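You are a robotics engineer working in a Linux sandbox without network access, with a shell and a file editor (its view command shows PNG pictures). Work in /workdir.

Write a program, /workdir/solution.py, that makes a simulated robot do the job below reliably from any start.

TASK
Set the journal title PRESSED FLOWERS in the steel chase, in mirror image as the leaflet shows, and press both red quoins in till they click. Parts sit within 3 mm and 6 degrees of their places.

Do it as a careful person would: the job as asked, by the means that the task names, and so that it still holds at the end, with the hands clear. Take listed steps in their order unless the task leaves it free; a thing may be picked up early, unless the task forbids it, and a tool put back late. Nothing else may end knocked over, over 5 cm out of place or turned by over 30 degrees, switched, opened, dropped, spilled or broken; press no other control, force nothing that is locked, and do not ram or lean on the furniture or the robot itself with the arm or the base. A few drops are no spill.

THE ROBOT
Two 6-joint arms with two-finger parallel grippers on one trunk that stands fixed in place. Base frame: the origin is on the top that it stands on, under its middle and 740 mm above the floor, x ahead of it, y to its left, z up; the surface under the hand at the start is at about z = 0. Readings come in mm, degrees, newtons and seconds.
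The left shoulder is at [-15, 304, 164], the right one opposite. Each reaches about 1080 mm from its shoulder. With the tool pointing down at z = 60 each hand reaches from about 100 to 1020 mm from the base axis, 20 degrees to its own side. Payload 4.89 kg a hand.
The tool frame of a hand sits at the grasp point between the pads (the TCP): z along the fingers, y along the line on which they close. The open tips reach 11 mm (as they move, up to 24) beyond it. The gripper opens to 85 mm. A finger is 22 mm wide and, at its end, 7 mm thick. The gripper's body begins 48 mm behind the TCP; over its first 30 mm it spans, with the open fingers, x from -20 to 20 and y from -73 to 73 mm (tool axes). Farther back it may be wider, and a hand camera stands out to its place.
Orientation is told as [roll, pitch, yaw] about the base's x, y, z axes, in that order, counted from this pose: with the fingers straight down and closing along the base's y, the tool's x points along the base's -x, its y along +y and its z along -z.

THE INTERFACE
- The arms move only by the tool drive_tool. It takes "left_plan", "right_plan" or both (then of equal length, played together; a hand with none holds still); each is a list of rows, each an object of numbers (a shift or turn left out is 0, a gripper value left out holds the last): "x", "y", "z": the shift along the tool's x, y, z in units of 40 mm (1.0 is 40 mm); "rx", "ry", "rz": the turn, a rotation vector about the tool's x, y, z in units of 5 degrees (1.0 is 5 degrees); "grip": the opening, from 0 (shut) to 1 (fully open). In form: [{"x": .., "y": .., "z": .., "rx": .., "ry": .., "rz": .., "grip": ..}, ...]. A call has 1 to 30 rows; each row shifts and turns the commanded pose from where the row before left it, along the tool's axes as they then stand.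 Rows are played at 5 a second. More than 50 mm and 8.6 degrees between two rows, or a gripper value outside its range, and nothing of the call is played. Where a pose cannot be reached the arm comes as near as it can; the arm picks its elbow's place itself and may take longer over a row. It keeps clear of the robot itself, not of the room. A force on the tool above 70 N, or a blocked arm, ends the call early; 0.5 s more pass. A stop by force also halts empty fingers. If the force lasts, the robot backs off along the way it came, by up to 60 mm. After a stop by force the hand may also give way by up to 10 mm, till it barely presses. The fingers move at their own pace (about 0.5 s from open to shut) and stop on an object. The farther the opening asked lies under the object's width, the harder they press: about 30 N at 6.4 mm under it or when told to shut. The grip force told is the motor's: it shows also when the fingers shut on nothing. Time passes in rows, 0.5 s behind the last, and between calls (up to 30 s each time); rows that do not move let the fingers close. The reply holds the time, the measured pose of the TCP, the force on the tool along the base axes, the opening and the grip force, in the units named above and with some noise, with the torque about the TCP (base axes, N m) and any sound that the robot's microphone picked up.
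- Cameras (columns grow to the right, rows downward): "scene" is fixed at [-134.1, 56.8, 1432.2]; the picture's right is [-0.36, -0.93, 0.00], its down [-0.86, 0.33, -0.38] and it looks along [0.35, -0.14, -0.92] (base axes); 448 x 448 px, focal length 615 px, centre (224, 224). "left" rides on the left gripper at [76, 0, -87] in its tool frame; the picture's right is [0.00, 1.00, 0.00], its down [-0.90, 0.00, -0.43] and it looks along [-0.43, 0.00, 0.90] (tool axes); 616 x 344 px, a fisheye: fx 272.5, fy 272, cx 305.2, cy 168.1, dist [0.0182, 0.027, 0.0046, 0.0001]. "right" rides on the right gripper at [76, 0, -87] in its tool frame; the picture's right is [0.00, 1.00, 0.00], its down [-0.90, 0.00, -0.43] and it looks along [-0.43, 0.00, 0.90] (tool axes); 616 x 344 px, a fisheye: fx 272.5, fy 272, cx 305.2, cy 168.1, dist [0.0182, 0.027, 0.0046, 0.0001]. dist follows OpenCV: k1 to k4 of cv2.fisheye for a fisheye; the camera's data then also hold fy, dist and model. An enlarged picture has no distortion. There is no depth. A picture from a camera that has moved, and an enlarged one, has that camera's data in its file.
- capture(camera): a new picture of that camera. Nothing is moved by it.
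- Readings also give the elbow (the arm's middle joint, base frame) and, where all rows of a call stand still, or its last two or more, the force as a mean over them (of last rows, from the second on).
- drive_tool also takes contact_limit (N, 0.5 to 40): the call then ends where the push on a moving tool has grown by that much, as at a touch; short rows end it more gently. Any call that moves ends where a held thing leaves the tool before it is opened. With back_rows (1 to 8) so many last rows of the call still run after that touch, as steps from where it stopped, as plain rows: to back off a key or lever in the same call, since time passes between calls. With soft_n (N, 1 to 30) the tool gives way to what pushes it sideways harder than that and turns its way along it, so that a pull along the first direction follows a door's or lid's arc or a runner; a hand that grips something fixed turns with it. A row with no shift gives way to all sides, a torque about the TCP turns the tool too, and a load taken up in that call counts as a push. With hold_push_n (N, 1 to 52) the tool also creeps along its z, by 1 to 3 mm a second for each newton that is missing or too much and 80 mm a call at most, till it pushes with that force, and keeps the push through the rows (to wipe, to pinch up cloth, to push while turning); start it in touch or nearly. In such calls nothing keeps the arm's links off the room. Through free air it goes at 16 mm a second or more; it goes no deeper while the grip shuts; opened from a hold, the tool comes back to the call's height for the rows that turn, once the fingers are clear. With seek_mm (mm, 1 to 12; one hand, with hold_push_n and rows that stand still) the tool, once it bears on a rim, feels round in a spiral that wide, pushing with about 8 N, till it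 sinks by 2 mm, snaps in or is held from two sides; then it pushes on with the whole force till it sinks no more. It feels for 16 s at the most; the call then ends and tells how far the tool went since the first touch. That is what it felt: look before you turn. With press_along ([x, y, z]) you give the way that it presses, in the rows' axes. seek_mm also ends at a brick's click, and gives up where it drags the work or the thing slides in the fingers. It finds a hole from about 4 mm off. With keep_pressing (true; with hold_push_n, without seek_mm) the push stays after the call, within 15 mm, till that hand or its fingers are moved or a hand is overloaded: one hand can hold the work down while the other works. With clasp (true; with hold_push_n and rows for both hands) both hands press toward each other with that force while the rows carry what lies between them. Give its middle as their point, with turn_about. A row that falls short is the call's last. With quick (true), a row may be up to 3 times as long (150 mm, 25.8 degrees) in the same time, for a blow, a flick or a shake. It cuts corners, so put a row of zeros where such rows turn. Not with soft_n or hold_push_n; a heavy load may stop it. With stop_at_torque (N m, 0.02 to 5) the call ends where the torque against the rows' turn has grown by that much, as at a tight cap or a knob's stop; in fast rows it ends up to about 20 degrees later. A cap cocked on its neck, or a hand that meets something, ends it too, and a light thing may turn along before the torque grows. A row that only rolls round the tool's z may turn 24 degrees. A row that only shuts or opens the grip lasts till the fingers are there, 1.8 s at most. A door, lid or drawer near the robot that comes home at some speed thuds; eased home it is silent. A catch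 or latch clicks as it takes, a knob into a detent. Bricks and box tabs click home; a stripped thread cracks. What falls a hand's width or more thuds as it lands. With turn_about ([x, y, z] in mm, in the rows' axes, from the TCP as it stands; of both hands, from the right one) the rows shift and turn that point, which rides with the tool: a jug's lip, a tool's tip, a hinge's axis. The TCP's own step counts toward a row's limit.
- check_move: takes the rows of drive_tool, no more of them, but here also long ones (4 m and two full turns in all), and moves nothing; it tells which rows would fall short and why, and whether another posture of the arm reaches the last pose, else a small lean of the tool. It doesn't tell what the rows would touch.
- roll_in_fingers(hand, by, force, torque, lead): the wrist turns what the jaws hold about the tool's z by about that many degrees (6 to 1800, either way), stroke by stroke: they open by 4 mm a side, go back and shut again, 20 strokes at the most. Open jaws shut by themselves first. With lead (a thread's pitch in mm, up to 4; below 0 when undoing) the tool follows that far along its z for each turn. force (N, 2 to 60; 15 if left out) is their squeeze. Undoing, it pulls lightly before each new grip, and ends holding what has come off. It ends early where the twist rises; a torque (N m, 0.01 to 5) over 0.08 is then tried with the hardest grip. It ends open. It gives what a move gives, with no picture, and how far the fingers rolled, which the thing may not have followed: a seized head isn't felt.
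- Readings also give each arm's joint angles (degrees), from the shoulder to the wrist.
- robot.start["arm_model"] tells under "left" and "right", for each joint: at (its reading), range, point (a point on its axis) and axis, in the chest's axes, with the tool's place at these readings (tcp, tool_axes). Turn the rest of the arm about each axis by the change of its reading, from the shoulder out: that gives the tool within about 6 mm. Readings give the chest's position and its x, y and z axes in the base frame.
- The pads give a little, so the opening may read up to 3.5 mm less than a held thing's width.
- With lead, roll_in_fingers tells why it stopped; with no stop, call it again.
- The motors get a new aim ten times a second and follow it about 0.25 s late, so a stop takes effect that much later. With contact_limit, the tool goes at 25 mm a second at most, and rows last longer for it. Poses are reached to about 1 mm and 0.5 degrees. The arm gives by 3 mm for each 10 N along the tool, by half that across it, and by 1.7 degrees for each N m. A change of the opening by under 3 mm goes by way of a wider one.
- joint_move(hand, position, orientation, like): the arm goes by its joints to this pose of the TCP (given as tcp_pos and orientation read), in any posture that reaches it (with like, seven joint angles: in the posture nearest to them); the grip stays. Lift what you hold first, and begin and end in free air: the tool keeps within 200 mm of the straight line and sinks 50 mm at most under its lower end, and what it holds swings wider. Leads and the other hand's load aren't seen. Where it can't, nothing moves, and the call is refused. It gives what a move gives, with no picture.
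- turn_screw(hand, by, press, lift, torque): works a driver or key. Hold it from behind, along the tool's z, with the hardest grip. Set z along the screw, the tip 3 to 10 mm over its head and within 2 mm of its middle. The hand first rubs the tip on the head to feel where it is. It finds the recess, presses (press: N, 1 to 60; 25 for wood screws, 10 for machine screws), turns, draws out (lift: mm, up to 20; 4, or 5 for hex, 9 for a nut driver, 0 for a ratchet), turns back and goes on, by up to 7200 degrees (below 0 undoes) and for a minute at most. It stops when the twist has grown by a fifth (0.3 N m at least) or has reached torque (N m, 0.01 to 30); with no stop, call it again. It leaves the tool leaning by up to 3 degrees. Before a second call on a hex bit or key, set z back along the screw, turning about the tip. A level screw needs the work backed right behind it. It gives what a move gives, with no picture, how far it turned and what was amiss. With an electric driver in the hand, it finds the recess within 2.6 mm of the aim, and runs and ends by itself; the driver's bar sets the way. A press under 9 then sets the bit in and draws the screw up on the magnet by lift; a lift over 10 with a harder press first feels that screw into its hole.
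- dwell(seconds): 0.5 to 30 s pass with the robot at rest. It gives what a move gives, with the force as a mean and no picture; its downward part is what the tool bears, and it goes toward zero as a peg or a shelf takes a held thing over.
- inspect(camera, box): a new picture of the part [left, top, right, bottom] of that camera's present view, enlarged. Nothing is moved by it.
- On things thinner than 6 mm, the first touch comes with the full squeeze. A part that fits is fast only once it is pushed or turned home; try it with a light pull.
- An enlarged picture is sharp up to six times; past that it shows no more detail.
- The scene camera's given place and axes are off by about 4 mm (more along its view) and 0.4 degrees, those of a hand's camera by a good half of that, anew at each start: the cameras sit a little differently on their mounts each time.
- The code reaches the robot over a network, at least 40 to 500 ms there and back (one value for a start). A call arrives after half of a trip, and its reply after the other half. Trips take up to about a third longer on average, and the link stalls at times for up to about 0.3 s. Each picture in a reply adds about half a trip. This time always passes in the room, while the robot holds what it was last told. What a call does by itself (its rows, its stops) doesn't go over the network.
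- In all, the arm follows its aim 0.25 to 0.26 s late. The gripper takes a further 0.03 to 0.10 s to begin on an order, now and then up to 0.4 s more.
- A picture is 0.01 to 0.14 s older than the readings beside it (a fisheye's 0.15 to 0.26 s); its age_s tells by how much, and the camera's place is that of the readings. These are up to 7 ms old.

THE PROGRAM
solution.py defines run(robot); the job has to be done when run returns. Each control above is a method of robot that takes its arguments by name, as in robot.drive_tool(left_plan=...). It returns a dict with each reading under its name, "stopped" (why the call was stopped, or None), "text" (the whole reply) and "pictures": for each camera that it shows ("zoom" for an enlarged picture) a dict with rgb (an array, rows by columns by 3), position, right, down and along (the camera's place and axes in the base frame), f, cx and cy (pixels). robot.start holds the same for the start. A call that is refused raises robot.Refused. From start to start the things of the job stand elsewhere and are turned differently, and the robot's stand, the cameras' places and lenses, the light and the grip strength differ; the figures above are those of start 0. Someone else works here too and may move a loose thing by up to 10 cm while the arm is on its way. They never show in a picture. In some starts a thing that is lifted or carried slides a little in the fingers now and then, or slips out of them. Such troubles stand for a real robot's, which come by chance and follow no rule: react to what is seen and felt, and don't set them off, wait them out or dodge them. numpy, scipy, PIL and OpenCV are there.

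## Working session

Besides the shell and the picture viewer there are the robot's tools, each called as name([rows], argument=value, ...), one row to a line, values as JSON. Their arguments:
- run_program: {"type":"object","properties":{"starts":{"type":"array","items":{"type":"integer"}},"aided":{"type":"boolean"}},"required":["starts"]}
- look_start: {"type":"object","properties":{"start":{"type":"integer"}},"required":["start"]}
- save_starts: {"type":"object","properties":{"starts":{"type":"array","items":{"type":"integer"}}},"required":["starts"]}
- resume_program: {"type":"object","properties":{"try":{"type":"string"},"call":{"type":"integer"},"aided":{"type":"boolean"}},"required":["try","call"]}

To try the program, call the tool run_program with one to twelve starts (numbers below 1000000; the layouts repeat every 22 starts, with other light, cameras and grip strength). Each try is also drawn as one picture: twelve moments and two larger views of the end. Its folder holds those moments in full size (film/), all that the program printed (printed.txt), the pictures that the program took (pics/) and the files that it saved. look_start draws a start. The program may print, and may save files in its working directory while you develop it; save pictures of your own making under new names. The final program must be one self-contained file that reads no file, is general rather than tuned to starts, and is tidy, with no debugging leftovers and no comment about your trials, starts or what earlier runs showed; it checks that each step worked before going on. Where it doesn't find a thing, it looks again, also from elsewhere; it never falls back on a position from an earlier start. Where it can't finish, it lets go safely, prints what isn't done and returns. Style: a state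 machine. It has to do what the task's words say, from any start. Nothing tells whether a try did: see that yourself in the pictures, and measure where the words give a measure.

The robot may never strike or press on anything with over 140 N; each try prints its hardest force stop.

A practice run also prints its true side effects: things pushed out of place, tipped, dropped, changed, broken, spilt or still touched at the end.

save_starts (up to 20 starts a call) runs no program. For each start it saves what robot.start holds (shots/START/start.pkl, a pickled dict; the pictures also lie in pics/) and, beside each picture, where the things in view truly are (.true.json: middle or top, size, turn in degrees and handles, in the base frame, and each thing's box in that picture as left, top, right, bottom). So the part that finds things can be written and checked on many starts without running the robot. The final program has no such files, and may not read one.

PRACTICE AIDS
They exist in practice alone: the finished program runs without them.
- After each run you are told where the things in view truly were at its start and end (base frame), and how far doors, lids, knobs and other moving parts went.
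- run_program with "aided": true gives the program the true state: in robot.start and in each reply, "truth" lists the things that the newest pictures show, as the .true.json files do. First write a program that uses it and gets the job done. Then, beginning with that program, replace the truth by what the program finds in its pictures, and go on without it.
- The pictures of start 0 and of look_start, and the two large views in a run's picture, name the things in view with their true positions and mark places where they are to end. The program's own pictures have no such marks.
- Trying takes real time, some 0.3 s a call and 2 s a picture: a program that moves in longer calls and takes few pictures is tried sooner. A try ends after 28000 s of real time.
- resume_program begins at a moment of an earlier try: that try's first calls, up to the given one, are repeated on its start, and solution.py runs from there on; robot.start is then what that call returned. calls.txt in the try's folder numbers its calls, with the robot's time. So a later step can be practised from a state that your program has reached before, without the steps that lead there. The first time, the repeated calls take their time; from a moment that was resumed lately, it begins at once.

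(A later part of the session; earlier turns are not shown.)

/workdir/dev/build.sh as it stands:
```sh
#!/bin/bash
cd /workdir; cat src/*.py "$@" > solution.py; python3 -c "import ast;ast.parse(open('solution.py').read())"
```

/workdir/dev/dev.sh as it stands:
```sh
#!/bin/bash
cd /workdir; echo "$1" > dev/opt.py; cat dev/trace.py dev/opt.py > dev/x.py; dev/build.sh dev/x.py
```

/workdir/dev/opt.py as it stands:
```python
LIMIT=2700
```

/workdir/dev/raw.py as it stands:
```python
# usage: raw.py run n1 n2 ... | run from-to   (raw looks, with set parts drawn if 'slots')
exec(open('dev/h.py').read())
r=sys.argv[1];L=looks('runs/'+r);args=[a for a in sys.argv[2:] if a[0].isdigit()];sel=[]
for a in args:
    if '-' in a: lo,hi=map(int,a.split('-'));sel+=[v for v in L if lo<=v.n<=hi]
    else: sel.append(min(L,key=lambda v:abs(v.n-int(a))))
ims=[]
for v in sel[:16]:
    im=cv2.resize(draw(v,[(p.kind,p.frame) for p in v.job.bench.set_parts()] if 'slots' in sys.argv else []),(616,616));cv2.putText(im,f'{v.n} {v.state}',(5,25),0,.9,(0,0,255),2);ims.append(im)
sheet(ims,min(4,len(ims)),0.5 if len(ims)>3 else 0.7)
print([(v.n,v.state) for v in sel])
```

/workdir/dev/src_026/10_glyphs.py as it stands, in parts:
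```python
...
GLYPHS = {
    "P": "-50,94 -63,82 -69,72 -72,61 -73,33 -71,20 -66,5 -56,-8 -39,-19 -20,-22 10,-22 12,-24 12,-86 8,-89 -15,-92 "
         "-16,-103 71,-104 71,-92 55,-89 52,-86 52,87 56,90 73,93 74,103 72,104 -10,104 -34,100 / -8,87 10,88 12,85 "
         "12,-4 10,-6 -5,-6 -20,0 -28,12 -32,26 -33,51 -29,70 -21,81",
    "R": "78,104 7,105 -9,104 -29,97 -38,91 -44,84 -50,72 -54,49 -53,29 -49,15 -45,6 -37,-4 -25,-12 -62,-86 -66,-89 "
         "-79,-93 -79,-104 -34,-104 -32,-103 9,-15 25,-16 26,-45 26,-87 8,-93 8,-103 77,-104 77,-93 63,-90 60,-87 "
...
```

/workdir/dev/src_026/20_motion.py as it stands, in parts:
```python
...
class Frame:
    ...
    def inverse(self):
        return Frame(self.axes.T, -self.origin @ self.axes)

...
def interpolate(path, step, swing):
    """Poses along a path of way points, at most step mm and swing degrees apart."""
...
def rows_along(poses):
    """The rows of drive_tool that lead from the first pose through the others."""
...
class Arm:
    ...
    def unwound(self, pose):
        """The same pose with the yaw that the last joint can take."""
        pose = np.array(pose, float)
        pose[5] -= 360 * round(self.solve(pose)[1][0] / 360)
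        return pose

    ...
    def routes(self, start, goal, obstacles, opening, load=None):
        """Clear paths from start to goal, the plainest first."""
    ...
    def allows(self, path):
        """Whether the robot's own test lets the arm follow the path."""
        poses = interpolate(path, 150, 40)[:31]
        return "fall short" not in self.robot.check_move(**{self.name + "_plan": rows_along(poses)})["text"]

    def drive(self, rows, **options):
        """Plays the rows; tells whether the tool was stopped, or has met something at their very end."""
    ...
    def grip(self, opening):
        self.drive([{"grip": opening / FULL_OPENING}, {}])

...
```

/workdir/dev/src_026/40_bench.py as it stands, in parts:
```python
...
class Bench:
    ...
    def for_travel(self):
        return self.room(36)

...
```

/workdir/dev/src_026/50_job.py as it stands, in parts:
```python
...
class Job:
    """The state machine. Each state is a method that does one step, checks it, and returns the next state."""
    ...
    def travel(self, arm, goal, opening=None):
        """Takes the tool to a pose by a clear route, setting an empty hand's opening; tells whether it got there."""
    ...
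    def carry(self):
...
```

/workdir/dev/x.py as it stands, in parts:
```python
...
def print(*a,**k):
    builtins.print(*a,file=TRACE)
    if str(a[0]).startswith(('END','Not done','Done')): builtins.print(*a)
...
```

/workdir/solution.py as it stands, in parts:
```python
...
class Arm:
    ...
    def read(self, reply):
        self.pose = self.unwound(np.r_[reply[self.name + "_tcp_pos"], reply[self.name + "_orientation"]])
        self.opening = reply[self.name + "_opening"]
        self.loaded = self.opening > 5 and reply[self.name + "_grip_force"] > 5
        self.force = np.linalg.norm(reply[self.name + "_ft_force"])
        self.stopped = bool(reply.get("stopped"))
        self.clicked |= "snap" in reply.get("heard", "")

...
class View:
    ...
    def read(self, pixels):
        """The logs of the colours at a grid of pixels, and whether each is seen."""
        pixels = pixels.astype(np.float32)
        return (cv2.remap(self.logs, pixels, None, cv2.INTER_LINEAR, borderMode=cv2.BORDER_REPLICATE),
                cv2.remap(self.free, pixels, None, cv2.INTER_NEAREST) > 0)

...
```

View /workdir/dev/v.png

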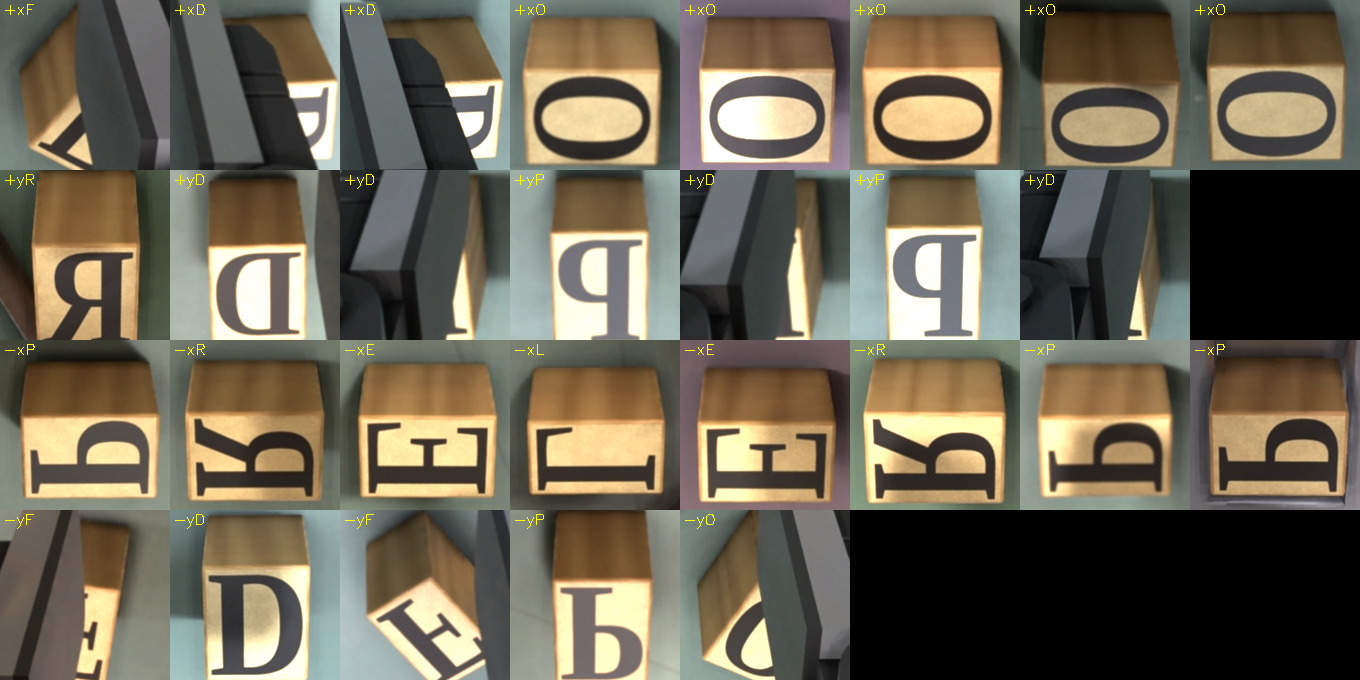

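```bash
cd /workdir; cat dev/tr.py | head -20; grep -n "calibrate" runs/026_start67/trace.txt | cut -c1-200; python3 dev/tr.py runs/026_start67 400 470 | cut -c1-200; echo; python3 dev/tr.py runs/026_start66 50 110 | cut -c1-200;  echo; python3 dev/tr.py runs/026_start70 100 140 | cut -c1-200; python3 dev/tr.py runs/026_start70 405 460 | cut -c1-200
```

```text
# usage: tr.py run [from_call] [to_call]  - compact trace of states
import sys,re
r=sys.argv[1];a=int(sys.argv[2]) if len(sys.argv)>2 else 0;b=int(sys.argv[3]) if len(sys.argv)>3 else 1e9;n=0
for l in open(f'/workdir/runs/{r}/trace.txt'):
    m=re.match(r'\[(\d+)\] #(\d+) (\d+)s (\w+)(.*)',l);k=re.match(r'\s+#(\d+)',l)
    if m or k: n=int(m[2] if m else k[1])
    if a<=n<=b:
        l=re.sub(r'\s+',' ',l).replace('[ ','[').replace(' ]',']').replace('. ',' ').replace('.]',']')
        if m and m[4] in('line_up','approach','release','pick','carry','close_up','aim') and not m[5].strip().startswith(('x',)) and 'via' not in l and len(sys.argv)<5: print(m[4][:4],end=' ');continue
        print(re.sub(r'stopped in row \d+ \(\w+ hand\): ','',l)[:190])
3:[0] #39 80s calibrate [265.65 -40.57   0.  ] -6.89 wide quoi S S T E L S narr D P W quoi E F B R E O cpu31

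Traceback (most recent call last):
  File "/workdir/dev/tr.py", line 4, in <module>
    for l in open(f'/workdir/runs/{r}/trace.txt'):
             ~~~~^^^^^^^^^^^^^^^^^^^^^^^^^^^^^^^^
FileNotFoundError: [Errno 2] No such file or directory: '/workdir/runs/runs/026_start67/trace.txt'
Traceback (most recent call last):
  File "/workdir/dev/tr.py", line 4, in <module>
    for l in open(f'/workdir/runs/{r}/trace.txt'):
             ~~~~^^^^^^^^^^^^^^^^^^^^^^^^^^^^^^^^
FileNotFoundError: [Errno 2] No such file or directory: '/workdir/runs/runs/026_start66/trace.txt'
Traceback (most recent call last):
  File "/workdir/dev/tr.py", line 4, in <module>
    for l in open(f'/workdir/runs/{r}/trace.txt'):
             ~~~~^^^^^^^^^^^^^^^^^^^^^^^^^^^^^^^^
FileNotFoundError: [Errno 2] No such file or directory: '/workdir/runs/runs/026_start70/trace.txt'
Traceback (most recent call last):
  File "/workdir/dev/tr.py", line 4, in <module>
    for l in open(f'/workdir/runs/{r}/trace.txt'):
             ~~~~^^^^^^^^^^^^^^^^^^^^^^^^^^^^^^^^
FileNotFoundError: [Errno 2] No such file or directory: '/workdir/runs/runs/026_start70/trace.txt'
```

```bash
cd /workdir; python3 dev/tr.py runs/026_start40 527 600 | cut -c1-200; echo; python3 dev/tr.py runs/026_start30 451 640 | cut -c1-220;  echo; python3 dev/tr.py runs/026_start71 241 300 | cut -c1-200; echo; python3 dev/tr.py runs/026_start28 363 400 | cut -c1-200
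```

```text
Traceback (most recent call last):
  File "/workdir/dev/tr.py", line 4, in <module>
    for l in open(f'/workdir/runs/{r}/trace.txt'):
             ~~~~^^^^^^^^^^^^^^^^^^^^^^^^^^^^^^^^
FileNotFoundError: [Errno 2] No such file or directory: '/workdir/runs/runs/026_start40/trace.txt'
Traceback (most recent call last):
  File "/workdir/dev/tr.py", line 4, in <module>
    for l in open(f'/workdir/runs/{r}/trace.txt'):
             ~~~~^^^^^^^^^^^^^^^^^^^^^^^^^^^^^^^^
FileNotFoundError: [Errno 2] No such file or directory: '/workdir/runs/runs/026_start30/trace.txt'
Traceback (most recent call last):
  File "/workdir/dev/tr.py", line 4, in <module>
    for l in open(f'/workdir/runs/{r}/trace.txt'):
             ~~~~^^^^^^^^^^^^^^^^^^^^^^^^^^^^^^^^
FileNotFoundError: [Errno 2] No such file or directory: '/workdir/runs/runs/026_start71/trace.txt'
Traceback (most recent call last):
  File "/workdir/dev/tr.py", line 4, in <module>
    for l in open(f'/workdir/runs/{r}/trace.txt'):
             ~~~~^^^^^^^^^^^^^^^^^^^^^^^^^^^^^^^^
FileNotFoundError: [Errno 2] No such file or directory: '/workdir/runs/runs/026_start28/trace.txt'
```

```bash
cd /workdir; python3 dev/tr.py 026_start67 400 470 | cut -c1-150 | uniq -f4 | tail -22; echo; python3 dev/tr.py 026_start66 39 110 | cut -c1-200;  echo; python3 dev/tr.py 026_start70 100 140 | cut -c1-200; python3 dev/tr.py 026_start70 405 460 | cut -c1-200
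```

```text
[13] #416 672s search | 
[13] #419 672s choose 
[13] #419 684s search | 
[13] #425 684s choose 
[13] #425 689s search | 
[13] #428 689s choose 
[13] #428 700s search | 
[13] #437 700s choose 
[13] #437 706s search | 
[13] #440 706s choose 
[13] #440 712s search | cpu5 
[13] #443 712s choose 
[13] #443 720s search | 
[13] #446 720s choose 
[13] #446 732s search | 
[13] #451 732s choose 
[13] #451 736s search | 
[13] #455 736s choose R [114.15 -301.21 11.5] s0.78 right [0 34 101] op30.0 via [290 -320 11.5] 
appr [13] #458 746s line_up R [114.93 -300.72 11.5] s0.93 right [-0 34 101] op30.0 via [290 -320 11.5] 
pick  held s0.98 d[0.61 0.49 -0.44] rot[-0 -2.38 -0.35] 
carr  #470 touch pos [291.5, -307.0, 37.7] F [0.5, 0.7, 1.4] op 18.3 
[13] #467 772s put_down | 

[0] #39 66s calibrate [295.34 -50.47 0] 80.20 E O F L E quoi B narr E wide W D P S R S quoi S R T cpu36 
[0] #59 66s choose P [136.52 -2.54 11.5] s0.96 left [0 12 -50] op36.0 via [150 180 11.5] 
appr [0] #62 100s line_up P [136.97 -2.16 11.5] s0.81 left [0 0 -140] op29.0 via [150 180 11.5] 
appr [0] #65 104s line_up P [136.71 -3.27 11.5] s0.96 left [0 12 -50] op36.0 via [150 180 11.5] 
appr [0] #68 109s line_up P [136.98 -3.08 11.5] s0.81 right [0 0 220] op29.0 via [150 180 11.5] 
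appr [0] #75 127s line_up P [136.28 -2.82 11.5] s0.94 right [-0 12 -50] op36.0 via [150 180 11.5] 
appr [0] #79 137s line_up P [136.56 -3.32 11.5] s0.81 right [0 12 -50] op36.0 via [150 180 11.5] 
pick  held s0.98 d[0.45 -0.83 -1.18] rot[-0 -0.39 -0] 
carr  #89 touch pos [153.9, 175.2, 34.8] F [0.3, -0.7, 0.8] op 23.8 
[0] #86 157s put_down | 
[0] #93 157s choose P [150.09 179.62 11.5] s0.86 right [0 0 -60] op36.0 
appr line pick  held s0.98 d[2.19 0.29 1.51] rot[-0 0.1 0.36] 
carr aim  #109 touch pos [281.5, 14.4, 42.6] F [-0.5, -0.4, 0.8] op 24.2 
[0] #105 179s lower off [0.25 -0.75 0.58] F[-0.48 0.42 0.8] 
clos 

[1] #100 192s choose R [347.69 300.36 11.5] s0.96 left [0 0 91] op36.0 
appr line pick  held s0.98 d[0.01 -0.64 -0.26] rot[-0 -0.4 0.33] 
carr aim  #117 touch pos [325.3, -133.4, 46.9] F [0.6, -0.1, -0.6] op 24.2 
 #118 None pos [324.7, -131.7, 40.0] F [-6.9, 5.2, 8.3] op 24.2 ['the left tool went since the first touch: [-0.4, 0.7, -0.1]'] ['the left tool went since the first touch'] 
[1] #114 244s lower off [-0.7 -0.55 -0.07] F[-5.2 -6.9 8.3] 
 #119 None pos [324.8, -132.1, 40.0] F [-6.8, 0.5, 6.6] op 24.2 
 #120 None pos [325.5, -135.5, 40.0] F [-6.0, 4.2, 6.4] op 24.2 
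clos rele [1] #122 251s verify R s0.97 chase d[2.84 0.47 0] d[-2.99 0.47 0] 
line pick  held s0.99 d[-0.42 -0.02 -0.26] rot[-0 -0.48 0.02] 
carr aim  #135 touch pos [324.3, -135.1, 41.3] F [-0.3, 0.1, 0.6] op 24.0 
[1] #132 270s lower off [-0.55 -0.41 0.62] F[-0.1 -0.3 0.6] 
clos rele [1] #139 276s verify R s0.98 chase d[-0.45 -0.12 0] d[-0.15 -0.3 0] 
[12] #405 722s verify E s0.96 chase d[0.25 -0.01 0] d[-0.06 0.03 0] 
[13] #407 722s choose R [178.12 -218.24 11.5] s0.97 right [0 0 42] op36.0 via [190 -80 11.5] 
appr [13] #410 727s line_up R [178.8 -217.62 11.5] s0.89 right [0 0 42] op36.0 via [190 -80 11.5] 
pick [13] #416 738s choose R [178.8 -217.62 11.5] s0.89 right [0 0 -138] op36.0 via [190 -80 11.5] 
appr [13] #419 745s line_up R [177.95 -218.45 11.5] s0.95 right [0 0 -138] op36.0 via [190 -80 11.5] 
pick [13] #425 756s choose R [177.95 -218.45 11.5] s0.95 left [0 12 42] op36.0 via [190 -80 11.5] 
appr [13] #430 768s line_up R [178.93 -218.4 11.5] s0.91 left [0 12 42] op36.0 via [190 -80 11.5] 
pick  held s0.98 d[-0.04 -0.58 -0.61] rot[0 -0.95 -0.11] 
carr  #441 touch pos [194.7, -76.9, 35.2] F [0.0, 0.2, -0.3] op 24.0 
[13] #438 796s put_down | 
[13] #445 796s choose R [189.14 -79.9 11.5] s0.90 left [0 0 30] op36.0 
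appr line pick  held s0.99 d[-0.47 -0.8 -0.23] rot[0 -0.35 -0.18] 
carr aim [13] #457 840s lower off [-2.25 -3.17 0.1] F[0.9 0.51 3.1] 
```

```bash
cd /workdir; python3 dev/tr.py 026_start40 527 600 | cut -c1-200; echo; python3 dev/tr.py 026_start30 451 640 | cut -c1-220;  echo; python3 dev/tr.py 026_start71 241 300 | cut -c1-200; echo; python3 dev/tr.py 026_start28 363 400 | cut -c1-200
```

```text
[17] #527 713s choose quoin [213.43 -361.9 10.5] s0.78 right [0 24 26] op25.8 via [230 -260 10.5] 
appr [17] #535 723s line_up quoin [213.9 -361.72 10.5] s0.88 right [-0 24 25] op25.8 via [230 -260 10.5] 
 #537 touch pos [223.6, -356.2, 35.5] F [0.1, 0.3, -0.1] op 26.0 
pick [17] #538 731s choose quoin [213.9 -361.72 10.5] s0.88 right [0 -24 -155] op25.8 via [230 -260 10.5] 
appr [17] #546 743s line_up quoin [213.68 -362.16 10.5] s0.89 right [0 -24 -154] op25.8 via [230 -260 10.5] 
 #548 touch pos [222.5, -357.1, 36.0] F [0.2, -0.6, 0.7] op 26.0 
pick [17] #549 752s choose quoin [213.68 -362.16 10.5] s0.89 right [0 34 26] op25.8 via [230 -260 10.5] cpu4 
appr [17] #557 766s line_up quoin [213.85 -361.81 10.5] s0.91 right [0 34 26] op25.8 via [230 -260 10.5] cpu5 
 #560 touch pos [226.5, -355.3, 31.6] F [0.7, -0.2, 0.8] op 26.2 
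 #562 None pos [227.7, -354.9, 36.9] F [0.6, -0.9, 12.0] op 15.1 
pick  held s0.80 d[3.78 1.61 0.64] rot[0 -0 -4.69] 
carr  #568 touch pos [246.2, -270.1, 42.0] F [1.2, -0.6, 0.6] op 14.3 
[17] #566 794s put_down | 
[17] #577 794s choose quoin [229.55 -261.07 16.5] s0.79 right [0 0 -121] op36.0 
appr line pick  held s0.95 d[0.03 0.89 -0.26] rot[-0 0 0.41] 
carr aim  #598 touch pos [263.9, 67.3, 41.4] F [0.1, -0.2, -1.1] op 23.5 
[17] #594 821s lower off [0.71 -0.18 1.07] F[0.2 0.1 -1.1] 
 #599 touch pos [263.7, 67.6, 41.7] F [0.1, 0.5, 2.5] op 23.5 
 #600 touch pos [263.6, 67.6, 41.1] F [0.1, 0.6, 0.3] op 23.5 ['heard: snap'] ['heard'] 
[17] #598 826s press off [0.41 -0.48 0.77] F[-0.6 0.09 0.3] 
rele 

[14] #451 660s choose 
[14] #451 698s examine thin*:1 | thin@[307 123.8 7.9]up[-1 0 0]s0.92 thin@[242.3 121.3 7.9]up[-1 0 0]s0.88 cpu9 
[14] #483 698s choose 
[14] #483 726s examine thin*:1 S*:3 | thin@[242.3 121.3 7.9]up[-1 0 0]s0.88 S@[306.3 124.4 8]up[1 0 0]s0.98 cpu10 
[14] #507 726s choose S [448.8 -391.8 8] s0.98 right [0 0 -145] op36.0 via [370 -300 8] 
appr [14] #515 737s line_up S [448.43 -391.99 7.9] s0.84 right [0 0 -145] op36.0 via [370 -300 8] 
pick carr  #524 touch pos [369.6, -300.5, 40.1] F [-0.6, -0.9, 0.8] op 23.9 
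[14] #521 761s put_down | thin@[242.3 121.3 7.9]up[-1 0 0]s0.88 thin@[212.3 48.6 13.9]up[-1 0 0]s0.84 
[14] #533 761s choose 
[14] #533 796s examine thin*:1 S*:3 | thin@[242.3 121.3 7.9]up[-1 0 0]s0.88 S@[212.5 48.6 14]up[1 0 0]s0.98 cpu14 
[14] #558 796s choose S [369.77 -300.74 14] s0.98 right [0 -25 -150] op36.0 via [190 -100 11.5] 
appr [14] #566 812s line_up S [369.44 -300.78 13.9] s0.86 right [-0 45 30] op36.0 via [290 -300 11.5] 
appr [14] #574 826s line_up S [369.46 -300.74 13.9] s0.83 right [-0 45 30] op36.0 via [290 -300 11.5] 
pick carr  #584 touch pos [300.2, -316.5, 35.3] F [-0.5, 0.1, 0.2] op 24.0 
[14] #581 850s put_down | thin@[242.3 121.3 7.9]up[-1 0 0]s0.88 
[14] #588 850s choose S [290.13 -298.62 17.5] s0.93 right [0 0 119] op36.0 
appr line pick  held s0.97 d[-0.04 0.09 -0.25] rot[0 -0.46 -0.11] 
carr aim  #604 touch pos [286.9, -41.9, 47.2] F [-0.4, -0.3, -0.3] op 24.2 
 #605 None pos [289.3, -41.7, 40.2] F [-7.6, 2.5, 8.6] op 24.2 ['the right tool went since the first touch: [2.4, 0.1, 0.0]'] ['the right tool went since the first touch'] 
[14] #600 891s lower off [-0.1 2.67 0.29] F[-2.76 -7.51 8.6] 
 #606 None pos [289.4, -42.2, 40.2] F [-6.8, 2.2, 6.2] op 24.2 
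 #607 None pos [290.2, -44.7, 40.3] F [-8.1, 3.7, 7.1] op 24.2 
clos rele [14] #609 896s verify S s0.94 chase d[0.91 2.1 0] d[-0.72 0.28 0] 
[15] #611 896s choose narrow spacer [139.21 -197.37 10] s0.92 right [0 0 137] op36.0 
appr line pick [15] #625 913s choose narrow spacer [139.45 -197.33 10] s0.58 right [0 0 -42] op36.0 
appr line pick  held s0.85 d[-0.32 0.11 0.46] rot[0 -0 -0.21] 
carr 

[8] #241 377s choose F [372.48 -153.77 11.5] s0.93 right [0 0 16] op36.0 
appr line pick  held s0.97 d[-0.03 0.25 -1.1] rot[-0 -0.61 -1.22] 
carr aim  #258 touch pos [208.1, -63.5, 47.5] F [-0.2, -0.6, 0.5] op 24.1 
 #259 None pos [209.5, -66.7, 40.0] F [2.5, 1.6, 5.5] op 24.1 ['the right tool went since the first touch: [1.8, -3.1, -0.1]'] ['the right tool went since the first touch'] 
[8] #253 421s lower off [-3.16 -1.46 0.73] F[1.07 -2.77 5.5] 
 #261 touch pos [209.3, -64.6, 40.2] F [-0.6, -0.1, 3.6] op 24.1 
clos rele [8] #263 427s verify F s0.93 chase d[1.22 -1.2 0] d[-4.35 0.43 0] 
line pick  held s0.97 d[0.5 -0.18 -0.93] rot[0 -0.2 -0.03] 
carr aim  #278 touch pos [209.0, -62.0, 41.1] F [1.7, 0.3, 0.3] op 23.8 
[8] #275 446s lower off [0.14 0.6 1.21] F[-0.02 -1.73 0.3] 
clos rele [8] #282 452s verify F s0.94 chase d[0.23 0.19 0] d[0.6 0.32 0] 
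[9] #284 452s choose 
[9] #284 459s examine L:1 | 
[9] #292 459s choose L [346.63 119.01 17.5] s0.89 right [0 0 76] op36.0 
appr line pick  held s0.98 d[1.58 -0.51 -1.1] rot[-0 -0.29 -0.06] 

[13] #363 575s choose R [215.45 -329.7 17.5] s0.96 right [-0 12 71] op30.0 via [230 -220 11.5] 
appr [13] #368 589s line_up R [215.65 -329.73 17.5] s0.95 right [0 12 71] op30.0 via [230 -220 11.5] 
pick [13] #374 598s choose R [215.65 -329.73 17.5] s0.95 right [0 -12 -109] op30.0 via [230 -220 11.5] 
appr [13] #377 606s line_up R [215.6 -330.52 17.5] s0.94 right [0 24 71] op30.0 via [230 -220 11.5] 
appr [13] #380 614s line_up R [215.43 -329.68 17.5] s0.95 right [0 24 71] op30.0 via [230 -220 11.5] 
pick  held s0.98 d[1.02 -0.07 -1.17] rot[0 0.81 0.11] 
carr  #391 touch pos [234.5, -212.0, 39.6] F [0.5, 0.5, 1.0] op 18.1 
[13] #388 636s put_down | 
[13] #395 636s choose R [229.59 -219.94 17.5] s0.95 right [0 0 -30] op36.0 
appr line pick  held s0.98 d[1.59 0.72 -0.69] rot[0 -0.55 0.4] 
```

```bash
cd /workdir; grep -B3 -A1 " lose" runs/02[356]_*/trace.txt | sed 's/runs.//; s/.trace.txt//' | cut -c1-190 | head -80; python3 dev/raw.py 026_start70 411-416 | cut -c1-250
```

```text
023_start10-[13] #397 718s line_up R [150.91 119.27  11.5 ] s0.86 left [  0.   0. -60.] op36.0
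023_start10-[13] #397 728s pick 
023_start10-[13] #401 730s carry 
023_start10:[13] #403 732s lose 
023_start10-[13] #404 736s search  cpu5
--
023_start14-[11] #330 458s pick 
023_start14-      #339 stopped in row 6 (left hand): the held thing left the tool pos [238.7, 55.6, 79.3] F [-0.4, -0.7, 1.0] op 0.2   
023_start14-[11] #337 460s carry 
023_start14:[11] #339 462s lose 
023_start14-[11] #340 465s search  cpu5
--
023_start15-[15] #513 744s approach 
023_start15-[15] #521 744s line_up narrow spacer [185.88 141.1   10.  ] s0.84 left [ 0.  0. 51.] op36.0
023_start15-[15] #521 753s pick 
023_start15:[15] #526 755s lose 
023_start15-[15] #527 758s search 
--
025_start44-[2] #147 218s approach 
025_start44-[2] #150 218s line_up E [399.44  -2.85  11.5 ] s0.93 right [ 0.  0. 39.] op36.0
025_start44-[2] #150 228s pick 
025_start44:[2] #156 229s lose 
025_start44-[2] #157 232s search  | 
--
025_start50-[5] #180 261s approach 
025_start50-[5] #183 261s line_up E [425.17 100.56  11.5 ] s0.87 left [  0.   0. -14.] op36.0
025_start50-[5] #183 271s pick 
025_start50:[5] #191 272s lose 
025_start50-[5] #192 274s search  | 
--
025_start52-      #646 None pos [132.6, -192.3, 78.0] F [0.3, -0.6, -0.3] op 36.5 ['stops so far: 1, the hardest at 70 N'] ['stops so far'] 
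025_start52-[15] #638 932s pick 
025_start52-      #647 None pos [132.6, -192.3, 78.0] F [-0.4, 0.2, 0.4] op 40.4 ['stops so far: 1, the hardest at 70 N'] ['stops so far'] 
025_start52:[15] #646 933s lose 
025_start52-      #649 None pos [184.2, -191.9, 196.2] F [-0.5, -0.4, -0.5] op 60.6 ['stops so far: 1, the hardest at 70 N'] ['stops so far'] Traceback (most recent call last):
  File "/workdir/dev/raw.py", line 10, in <module>
    sheet(ims,min(4,len(ims)),0.5 if len(ims)>3 else 0.7)
    ~~~~~^^^^^^^^^^^^^^^^^^^^^^^^^^^^^^^^^^^^^^^^^^^^^^^^
  File "<string>", line 26, in sheet
ZeroDivisionError: integer modulo by zero
```

```bash
cd /workdir; cat > dev/drop.py <<'E'
LIMIT=3300
def HOOK(job):
    import random
    rnd=random.Random(int(abs(job.robot.start['pictures']['scene']['position'][0])*1000));done=set();carry=Job.carry
    def dropping(self):
        plan,arm,b=self.plan,self.arm,self.bench
        if not plan.spot and b.empty[0] not in done:
            done.add(b.empty[0])
            if rnd.random()<(0.25 if plan.part.kind in GLYPHS else 0.45):
                if rnd.random()<0.3:
                    r=rnd.choice((5,10,10,20,35));pose=plan.put[1]+np.r_[rnd.uniform(-r,r),rnd.uniform(-r,r),rnd.uniform(0,5),rnd.uniform(-3,3),rnd.uniform(-3,3),rnd.uniform(-r,r)]
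                    if self.travel(arm,pose):
                        print('DROP',plan.part.kind,b.chase.axes.T@(pose[:3]-plan.put[1][:3]));arm.grip(45);return self.lose
                else:
                    path=next(arm.routes(arm.pose,arm.unwound(plan.put[1]),b.for_travel(),arm.opening,plan.load),None)
                    if path and arm.allows(path):
                        rows=rows_along(interpolate(path,45,8.0))+[{}];k=int(rnd.random()**1.5*len(rows));rows[k]['grip']=45/85
                        arm.drive(rows[:k+2]+[{}]);print('DROP',plan.part.kind,'row',k,'of',len(rows),b.chase.inverse()(arm.pose[:3]));return self.lose
        return carry(self)
    dropping.__name__='carry';Job.carry=dropping
E
dev/dev.sh "$(cat dev/drop.py)"
```

```text
(no output)
```

run_program(starts=[73,75,76,77,79,80,81,83,85,87,88,90])

```text
start 73: the simulator could not run this start; take another

start 75: the simulator could not run this start; take another

start 76: the simulator could not run this start; take another

start 77: the simulator could not run this start; take another

start 79: the simulator could not run this start; take another

start 80: the simulator could not run this start; take another

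start 81: the simulator could not run this start; take another

start 83: the simulator could not run this start; take another

start 85: the simulator could not run this start; take another

start 87: the simulator could not run this start; take another

start 88: the simulator could not run this start; take another

start 90: the simulator could not run this start; take another
```

```bash
cd /workdir; df -h /workdir /tmp | cat; free -m; du -sh runs; ls runs | tail -15; ls -la solution.py; python3 -c "exec(open('solution.py').read());print('ok')"; ps aux --sort=-%mem | head -5 | cut -c1-200
```

```text
Filesystem      Size  Used Avail Use% Mounted on
/dev/vda        252G  9.4G   72G  12% /
/dev/vda        252G  9.4G   72G  12% /
               total        used        free      shared  buff/cache   available
Mem:            3987         294        3774          13          84        3692
Swap:              0           0           0
7.7G	runs
026_start69
026_start70
026_start71
027_start73
027_start75
027_start76
027_start77
027_start79
027_start80
027_start81
027_start83
027_start85
027_start87
027_start88
027_start90
-rw-r--r-- 1 agent agent 95946 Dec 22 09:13 solution.py
USER       PID %CPU %MEM    VSZ   RSS TTY      STAT START   TIME COMMAND
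root         1  0.6  0.3  68384 13984 ?        S<Ll Dec21   5:54 /process_api --firecracker-init --addr 0.0.0.0:2024 --max-ws-buffer-size 32768 --block-local-connections --log-vsock-port 5002 --contro
agent     8072 50.0  0.1   7112  4228 ?        R    09:43   0:00 ps aux --sort=-%mem
agent     8058  0.0  0.0   6220  3508 ?        S    09:43   0:00 bash /dev/fd/3
```

```bash
cd /workdir; ls -la runs/027_start73 runs/027_start90; for r in runs/027_*; do echo $r $(wc -l < $r/trace.txt 2>/dev/null) $(tail -1 $r/trace.txt 2>/dev/null | cut -c1-100); done
```

```text
runs/027_start73:
total 172
drwxr-xr-x  4 agent agent  4096 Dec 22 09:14 .
drwxr-xr-x 92 agent agent  4096 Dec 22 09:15 ..
drwxr-xr-x  2 agent agent 36864 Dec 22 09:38 .link
drwxr-xr-x  2 agent agent 12288 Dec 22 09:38 pics
-rw-r--r--  1 agent agent     0 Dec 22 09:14 printed.txt
-rw-r--r--  1 agent agent 95946 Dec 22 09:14 solution.py
-rw-r--r--  1 agent agent 12350 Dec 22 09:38 trace.txt

runs/027_start90:
total 172
drwxr-xr-x  4 agent agent  4096 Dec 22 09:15 .
drwxr-xr-x 92 agent agent  4096 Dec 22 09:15 ..
drwxr-xr-x  2 agent agent 36864 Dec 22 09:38 .link
drwxr-xr-x  2 agent agent 12288 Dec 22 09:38 pics
-rw-r--r--  1 agent agent     0 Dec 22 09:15 printed.txt
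-rw-r--r--  1 agent agent 95946 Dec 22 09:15 solution.py
-rw-r--r--  1 agent agent 12853 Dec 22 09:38 trace.txt
runs/027_start73 217 [10] #548 883s line_up block [195.3 -16.25 11.5 ] s0.78 right [-0. 45. 9.] op42.0 via [170. 120.
runs/027_start75 245 [15] #548 866s choose
runs/027_start76 216 [10] #552 846s line_up O [350.06 141.01 9.1 ] s0.71 left [ 0. 0. -180.] op36.0 via [350. 12
runs/027_start77 237 [13] #606 818s line_up R [168.62 118.19 11.5 ] s0.93 left [ 0. 0. -90.] op36.0
runs/027_start79 199 [10] #533 838s pick
runs/027_start80 204 [8] #558 832s release
runs/027_start81 199 [9] #573 849s aim chase s0.76 d[0.87 0.13 0. ] 0.11
runs/027_start83 247 [13] #547 820s choose R [ 189.36 -160. 11.5 ] s0.93 right [ 0. 0. 90.] op36.0
runs/027_start85 263 [17] #588 843s pick
runs/027_start87 184 [8] #499 920s choose
runs/027_start88 190 [9] #500 912s choose cpu15
runs/027_start90 224 [12] #528 978s carry
```

```bash
cd /workdir; cat dev/sum2.py | head -30; python3 dev/sum2.py runs/027_* | cut -c1-200 | grep -v "^  .*s \(SC\)*\((T)\)*(SET)$"
```

```text
# one line per part with a detour
import sys,re,collections
AB=dict(choose='',approach='a',line_up='l',pick='P',carry='c',aim='',lower='L',close_up='',press='Q',release='',verify='V',lose='X',search='s',examine='e',put_down='T',divert='D',draw_chase='DRAW',refind_chase='REFIND',review='R',back_out='B',finish='',rise='',survey='S',calibrate='C')
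for r in sys.argv[1:]:
    per=collections.OrderedDict();drops={};f=0;end=[]
    for l in open(r+'/trace.txt'):
        m=re.match(r'\[(\d+)\] #(\d+) (\d+)s (\w+)(.*)',l)
        if m: f=int(m[1]);per.setdefault(f,[]).append((AB[m[4]],m[2],int(m[3])))
        elif l.startswith('DROP'): drops[f]=l.split()[1]
        elif re.search('Done|Not done|END|Error|Trace|above 70|blocked',l): end.append(l.strip()[:70])
        elif re.search('left the|leaves|slipped',l): drops[f]='SLIP'
    print('==',r.split('/')[-1],*end)
    for f,S in per.items():
        t=''.join(s[0] for s in S)
        if t.replace('SC','').replace('Q','').replace('R','') not in('alPcLV',''): print(f'  [{f}] #{S[0][1]} {drops.get(f,"")} {S[-1][2]-S[0][2]}s',t.replace('alPcT','(T)').replace('alPcLV','(SET)').replace('alPcX','(X)')[:150])
== 027_start73
  [3] #126 S 55s (X)s(SET)
  [4] #163 SLIP 186s (X)sealPXse(T)R(SET)
  [6] #284  77s (SET)lPcLV
  [7] #328 wide 118s (X)sal(T)(SET)
  [10] #475 O 109s (X)seReal
== 027_start75
  [7] #230 wide 93s (X)se(SET)
  [15] #497 narrow 76s (T)(X)s
== 027_start76
  [2] #101 E 127s (X)se(T)R(SET)
  [3] #179 S 52s (X)s(SET)
  [4] #214 S 215s (T)(X)see(T)R(T)(SET)
  [10] #446 O 152s (X)se(T)(T)al
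== 027_start77
  [7] #234 wide 250s (X)se(T)R(T)(T)(T)(SET)lPcLV
  [11] #493  57s e(SET)
  [13] #584  32s (T)al
== 027_start79
  [5] #173 E 91s (X)s(T)(SET)
  [6] #228 D 208s (X)se(T)(T)(SET)
  [9] #398 L 199s (X)see(T)Re(T)(SET)
  [10] #530  13s alP
== 027_start80
  [3] #130 S 192s (X)see(T)R(SET)lPcLV
  [5] #309 E 54s (X)s(SET)
  [6] #344 D 223s (X)se(T)Ree(T)(SET)
  [8] #515  78s (SET)lPcL
== 027_start81
  [4] #148 S 65s (X)s(SET)
  [5] #187 E 117s (T)(X)s(T)(SET)
  [6] #263 D 345s (X)seeae(T)Ree(T)(SET)
  [7] #492 wide 61s (X)s(SET)
  [9] #561  15s alPc
== 027_start83
  [1] #79  39s as(SET)
  [5] #171 E 80s (X)s(T)(SET)
  [7] #246 wide 141s (X)se(T)R(SET)
  [8] #339  61s alal(T)(SET)
  [12] #468  97s (T)(SET)lPcLV
  [13] #529  29s (T)
== 027_start85
  [11] #347 W 58s (X)s(SET)
  [14] #427  42s e(SET)
  [15] #458 narrow 52s (X)s(SET)
  [16] #501 quoin 59s R(X)salPcLQV
  [17] #548  62s (T)alP
== 027_start87
  [0] #0  202s SC(SET)lPcLV
  [2] #129 E 65s (X)s(SET)
  [3] #166 S 172s (X)see(T)R(SET)
  [5] #281 E 68s (X)s(SET)
  [8] #422  145s aee(T)ss
== 027_start88
  [3] #145 S 90s (X)s(SET)
  [6] #251 D 93s al(T)(X)s(SET)
  [9] #358 L 268s (X)se(T)eRe(T)e
== 027_start90
  [0] #0 P 242s SCalal(T)(X)s(SET)
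  [5] #214 E 56s (X)s(SET)
  [7] #269 wide 250s (X)seR(T)(T)(T)(SET)
  [12] #501  57s (T)alPc
```

```bash
cd /workdir; python3 dev/tr.py 027_start77 234 440 | cut -c1-200; echo; python3 dev/tr.py 027_start90 269 440 | cut -c1-200; echo;  python3 dev/tr.py 027_start87 422 540 | cut -c1-200; 
```

```text
[7] #234 314s choose wide spacer [235.54 -130.89 16] s0.90 left [0 0 -3] op36.0 
appr line pick DROP wide spacer row 5 of 12 [12.41 -9.79 76.9] 
carr [7] #248 333s lose 
[7] #249 336s search | wide@[47.3 -25.4 23]up[0 0 1]s0.56 
[7] #252 336s choose 
[7] #252 344s examine wide*:1 | wide@[50.1 -26.4 17.5]up[0.7 0 0.7]s0.93 cpu4 
[7] #260 344s choose wide spacer [274.17 -39.69 17.54] s0.93 left [0 0 -18] op42.196707925034225 via [190 -100 13.49] 
appr [7] #262 352s line_up wide spacer [274.17 -39.69 17.54] s0.93 left [0 0 -18] op42.196707925034225 via [190 -100 13.49] 
pick carr  #273 touch pos [189.3, -98.9, 34.4] F [1.1, 0.3, 1.3] op 23.9 
[7] #270 375s put_down | wide@[104.1 -119.4 9]up[-1 0 0]s0.89 
[7] #282 375s choose 
[7] #282 378s review amiss [] empty [7, 8, 9, 10, 11, 12, 13, 14, 15, 16, 17] 
[7] #286 378s choose wide spacer [181.32 -93.92 9] s0.89 left [-0 45 -30] op36.0 via [190 -60 10] 
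appr [7] #294 384s line_up wide spacer [181 -93.21 9] s0.82 left [-0 45 -29] op36.0 via [190 -60 10] 
pick carr  #306 touch pos [181.8, -42.9, 29.8] F [0.0, -0.4, -0.2] op 24.1 
[7] #303 410s put_down | bloc@[214.2 -52.1 9.1]up[-1 0 0]s0.37 wide@[70.4 -109.3 10]up[0 0 -1]s0.91 cpu7 
[7] #315 410s choose wide spacer [191.48 -60.58 10] s0.91 left [0 45 -59] op36.0 via [190 -100 9] 
appr [7] #323 424s line_up wide spacer [190.77 -58.85 10] s0.82 left [0 45 -59] op36.0 via [190 -80 9] 
pick carr  #334 touch pos [181.5, -65.0, 28.7] F [0.4, -0.4, 0.0] op 24.0 
[7] #331 449s put_down | bloc@[220.2 -50.5 17.8]up[-0.9 -0.4 0]s0.75 wide@[91.5 -109.3 9]up[1 0 0]s0.83 
[7] #343 449s choose wide spacer [191.54 -81.68 9] s0.83 left [0 45 -59] op36.0 via [190 -60 10] 
appr [7] #352 460s line_up wide spacer [191.41 -80.4 9] s0.92 left [0 45 -58] op36.0 via [190 -60 10] 
pick carr  #365 touch pos [181.2, -43.8, 29.1] F [-0.3, 0.7, 1.0] op 24.2 
[7] #362 488s put_down | bloc@[220.2 -50.5 17.8]up[-0.9 -0.4 0]s0.75 cpu7 
[7] #374 488s choose wide spacer [191.38 -61.84 10] s0.77 left [0 0 -60] op36.0 
appr line pick  held s0.77 d[0.25 1.44 2.54] rot[-0 -0 -0.2] 
carr aim  #398 touch pos [324.7, 69.4, 50.9] F [0.8, -1.0, 0.0] op 24.1 
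 #399 None pos [325.2, 72.5, 43.7] F [-6.8, 3.2, 10.6] op 24.1 ['the left tool went since the first touch: [0.8, 3.3, -0.1]'] ['the left tool went since the first touch'] 
[7] #393 538s lower off [-3.3 0.67 0.76] F[-3.2 -6.8 10.6] 
 #400 None pos [325.1, 72.2, 43.7] F [-7.4, 1.4, 7.9] op 24.1 
 #401 touch pos [325.6, 72.0, 44.0] F [0.0, 0.1, 0.8] op 24.1 
clos rele [7] #403 543s verify wide spacer s0.94 chase d[-1.3 -0.17 0] d[-4.3 0.35 0] 
line pick  held s0.81 d[-0.48 0.54 0.21] rot[-0 0 -0.63] 
carr aim  #418 touch pos [325.0, 70.0, 40.6] F [-0.3, -0.5, 0.5] op 23.6 
[7] #415 559s lower off [0.57 -0.22 -0.11] F[0.5 -0.3 0.5] 
clos rele [7] #422 564s verify wide spacer s0.82 chase d[-0.03 0.12 0] d[0.6 -0.31 0] 
[8] #424 564s choose F [406.97 30.26 11.5] s0.87 left [0 0 -45] op36.0 
appr line pick  held s0.98 d[0.44 0.72 -0.96] rot[0 0.12 -0.13] 
carr aim  #440 touch pos [274.0, -47.9, 40.7] F [-0.1, 0.4, 0.6] op 24.0 
[8] #436 585s lower off [0 -0.16 0.98] F[-0.4 -0.1 0.6] 
clos 

[7] #269 519s choose wide spacer [188.71 88.6 10] s0.89 right [0 0 71] op36.0 
appr line pick DROP wide spacer row 2 of 6 [-30.08 48.97 78.1] 
carr [7] #284 548s lose 
[7] #285 552s search | wide@[-52 25 14]up[0 0 1]s0.00 wide@[71.5 72.8 12]up[0 1 0]s0.89 cpu5 
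[7] #288 552s choose 
[7] #288 584s examine | wide@[71.5 72.8 12]up[0 1 0]s0.89 cpu9 
[7] #304 584s choose 
[7] #304 598s review amiss [] empty [7, 8, 9, 10, 11, 12, 13, 14, 15, 16, 17] 
[7] #308 598s choose wide spacer [262.12 67.42 12] s0.89 right [0 45 141] op30.0 via [210 60 10] 
appr [7] #316 608s line_up wide spacer [262.24 67.2 12] s0.89 right [0 45 141] op30.0 via [210 60 10] 
pick carr  #325 touch pos [219.2, 45.5, 28.7] F [0.1, -0.2, -0.1] op 17.8 
[7] #322 640s put_down | wide@[65 125.7 10]up[0 0 -1]s0.88 cpu4 
[7] #334 640s choose wide spacer [209.54 60.41 10] s0.88 right [0 45 30] op36.0 via [210 100 9] 
appr [7] #342 654s line_up wide spacer [209.34 59.35 10] s0.85 right [0 45 30] op36.0 via [210 80 9] 
pick carr  #352 touch pos [200.5, 65.0, 26.5] F [-0.5, -0.4, -0.2] op 23.7 
[7] #349 687s put_down | wide@[86 125.3 9]up[1 0 0]s0.90 
[7] #361 687s choose wide spacer [209.79 81.45 9] s0.90 right [-0 45 60] op36.0 via [190 100 10] 
appr [7] #369 701s line_up wide spacer [209.09 80.95 9] s0.85 right [-0 45 60] op36.0 via [190 100 10] 
pick carr  #378 touch pos [180.6, 83.1, 26.6] F [0.0, 0.3, 0.6] op 24.2 
[7] #375 732s put_down | 
[7] #387 732s choose wide spacer [189.64 99.66 10] s0.88 right [0 0 60] op36.0 
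appr line pick  held s0.88 d[-0.82 0.5 -0.12] rot[-0 0 0.28] 
carr aim  #406 touch pos [311.4, -64.3, 40.9] F [-0.4, -1.1, 0.6] op 23.7 
[7] #403 762s lower off [0.18 0.57 0.12] F[-1.1 0.4 0.6] 
clos rele [7] #410 769s verify wide spacer s0.79 chase d[-0.04 0.11 0] d[-0.6 0.58 0] 
[8] #412 769s choose F [436.36 -21.75 11.5] s0.92 right [0 0 59] op36.0 
appr line pick  held s0.96 d[-0.28 0.37 -0.61] rot[-0 -0.73 0.14] 
carr aim  #427 touch pos [360.9, 55.1, 40.1] F [-0.8, -0.8, 0.7] op 23.9 
[8] #424 795s lower off [-0.15 0.12 0.53] F[-0.8 0.8 0.7] 
clos rele [8] #431 802s verify F s0.95 chase d[-0.04 0.17 0] d[0.21 0.12 0] 
[9] #433 802s choose L [187.04 -30.84 11.5] s0.95 right [0 0 114] op36.0 
appr line pick  held s0.98 d[0.33 0.36 -0.93] rot[-0 -0.89 -0.17] 
carr 

[8] #422 775s choose F [392.92 177.49 11.5] s0.95 left [0 0 43] op36.0 
appr [8] #430 795s choose 
[8] #430 835s examine S*:3 | bloc@[200.5 62.2 15.1]up[-1 0 0]s0.36 S@[-18.2 125.7 8]up[1 0 0]s0.97 cpu11 
[8] #454 835s choose 
[8] #454 858s examine S*:3 | S@[-18.2 125.7 8]up[1 0 0]s0.97 cpu6 
[8] #470 858s choose S [169.22 165.29 8] s0.97 left [-0 45 0] op36.0 via [190 160 11.5] 
appr [8] #479 874s line_up S [169.32 165.4 7.9] s0.86 left [-0 45 0] op36.0 via [150 160 11.5] 
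pick carr  #489 touch pos [150.2, 140.3, 29.4] F [-0.2, 0.8, 1.1] op 24.1 
[8] #486 902s put_down | 
[8] #493 902s choose 
[8] #493 910s search | cpu5 
[8] #496 910s choose 
[8] #496 920s search | cpu5 
[8] #499 920s choose 
```

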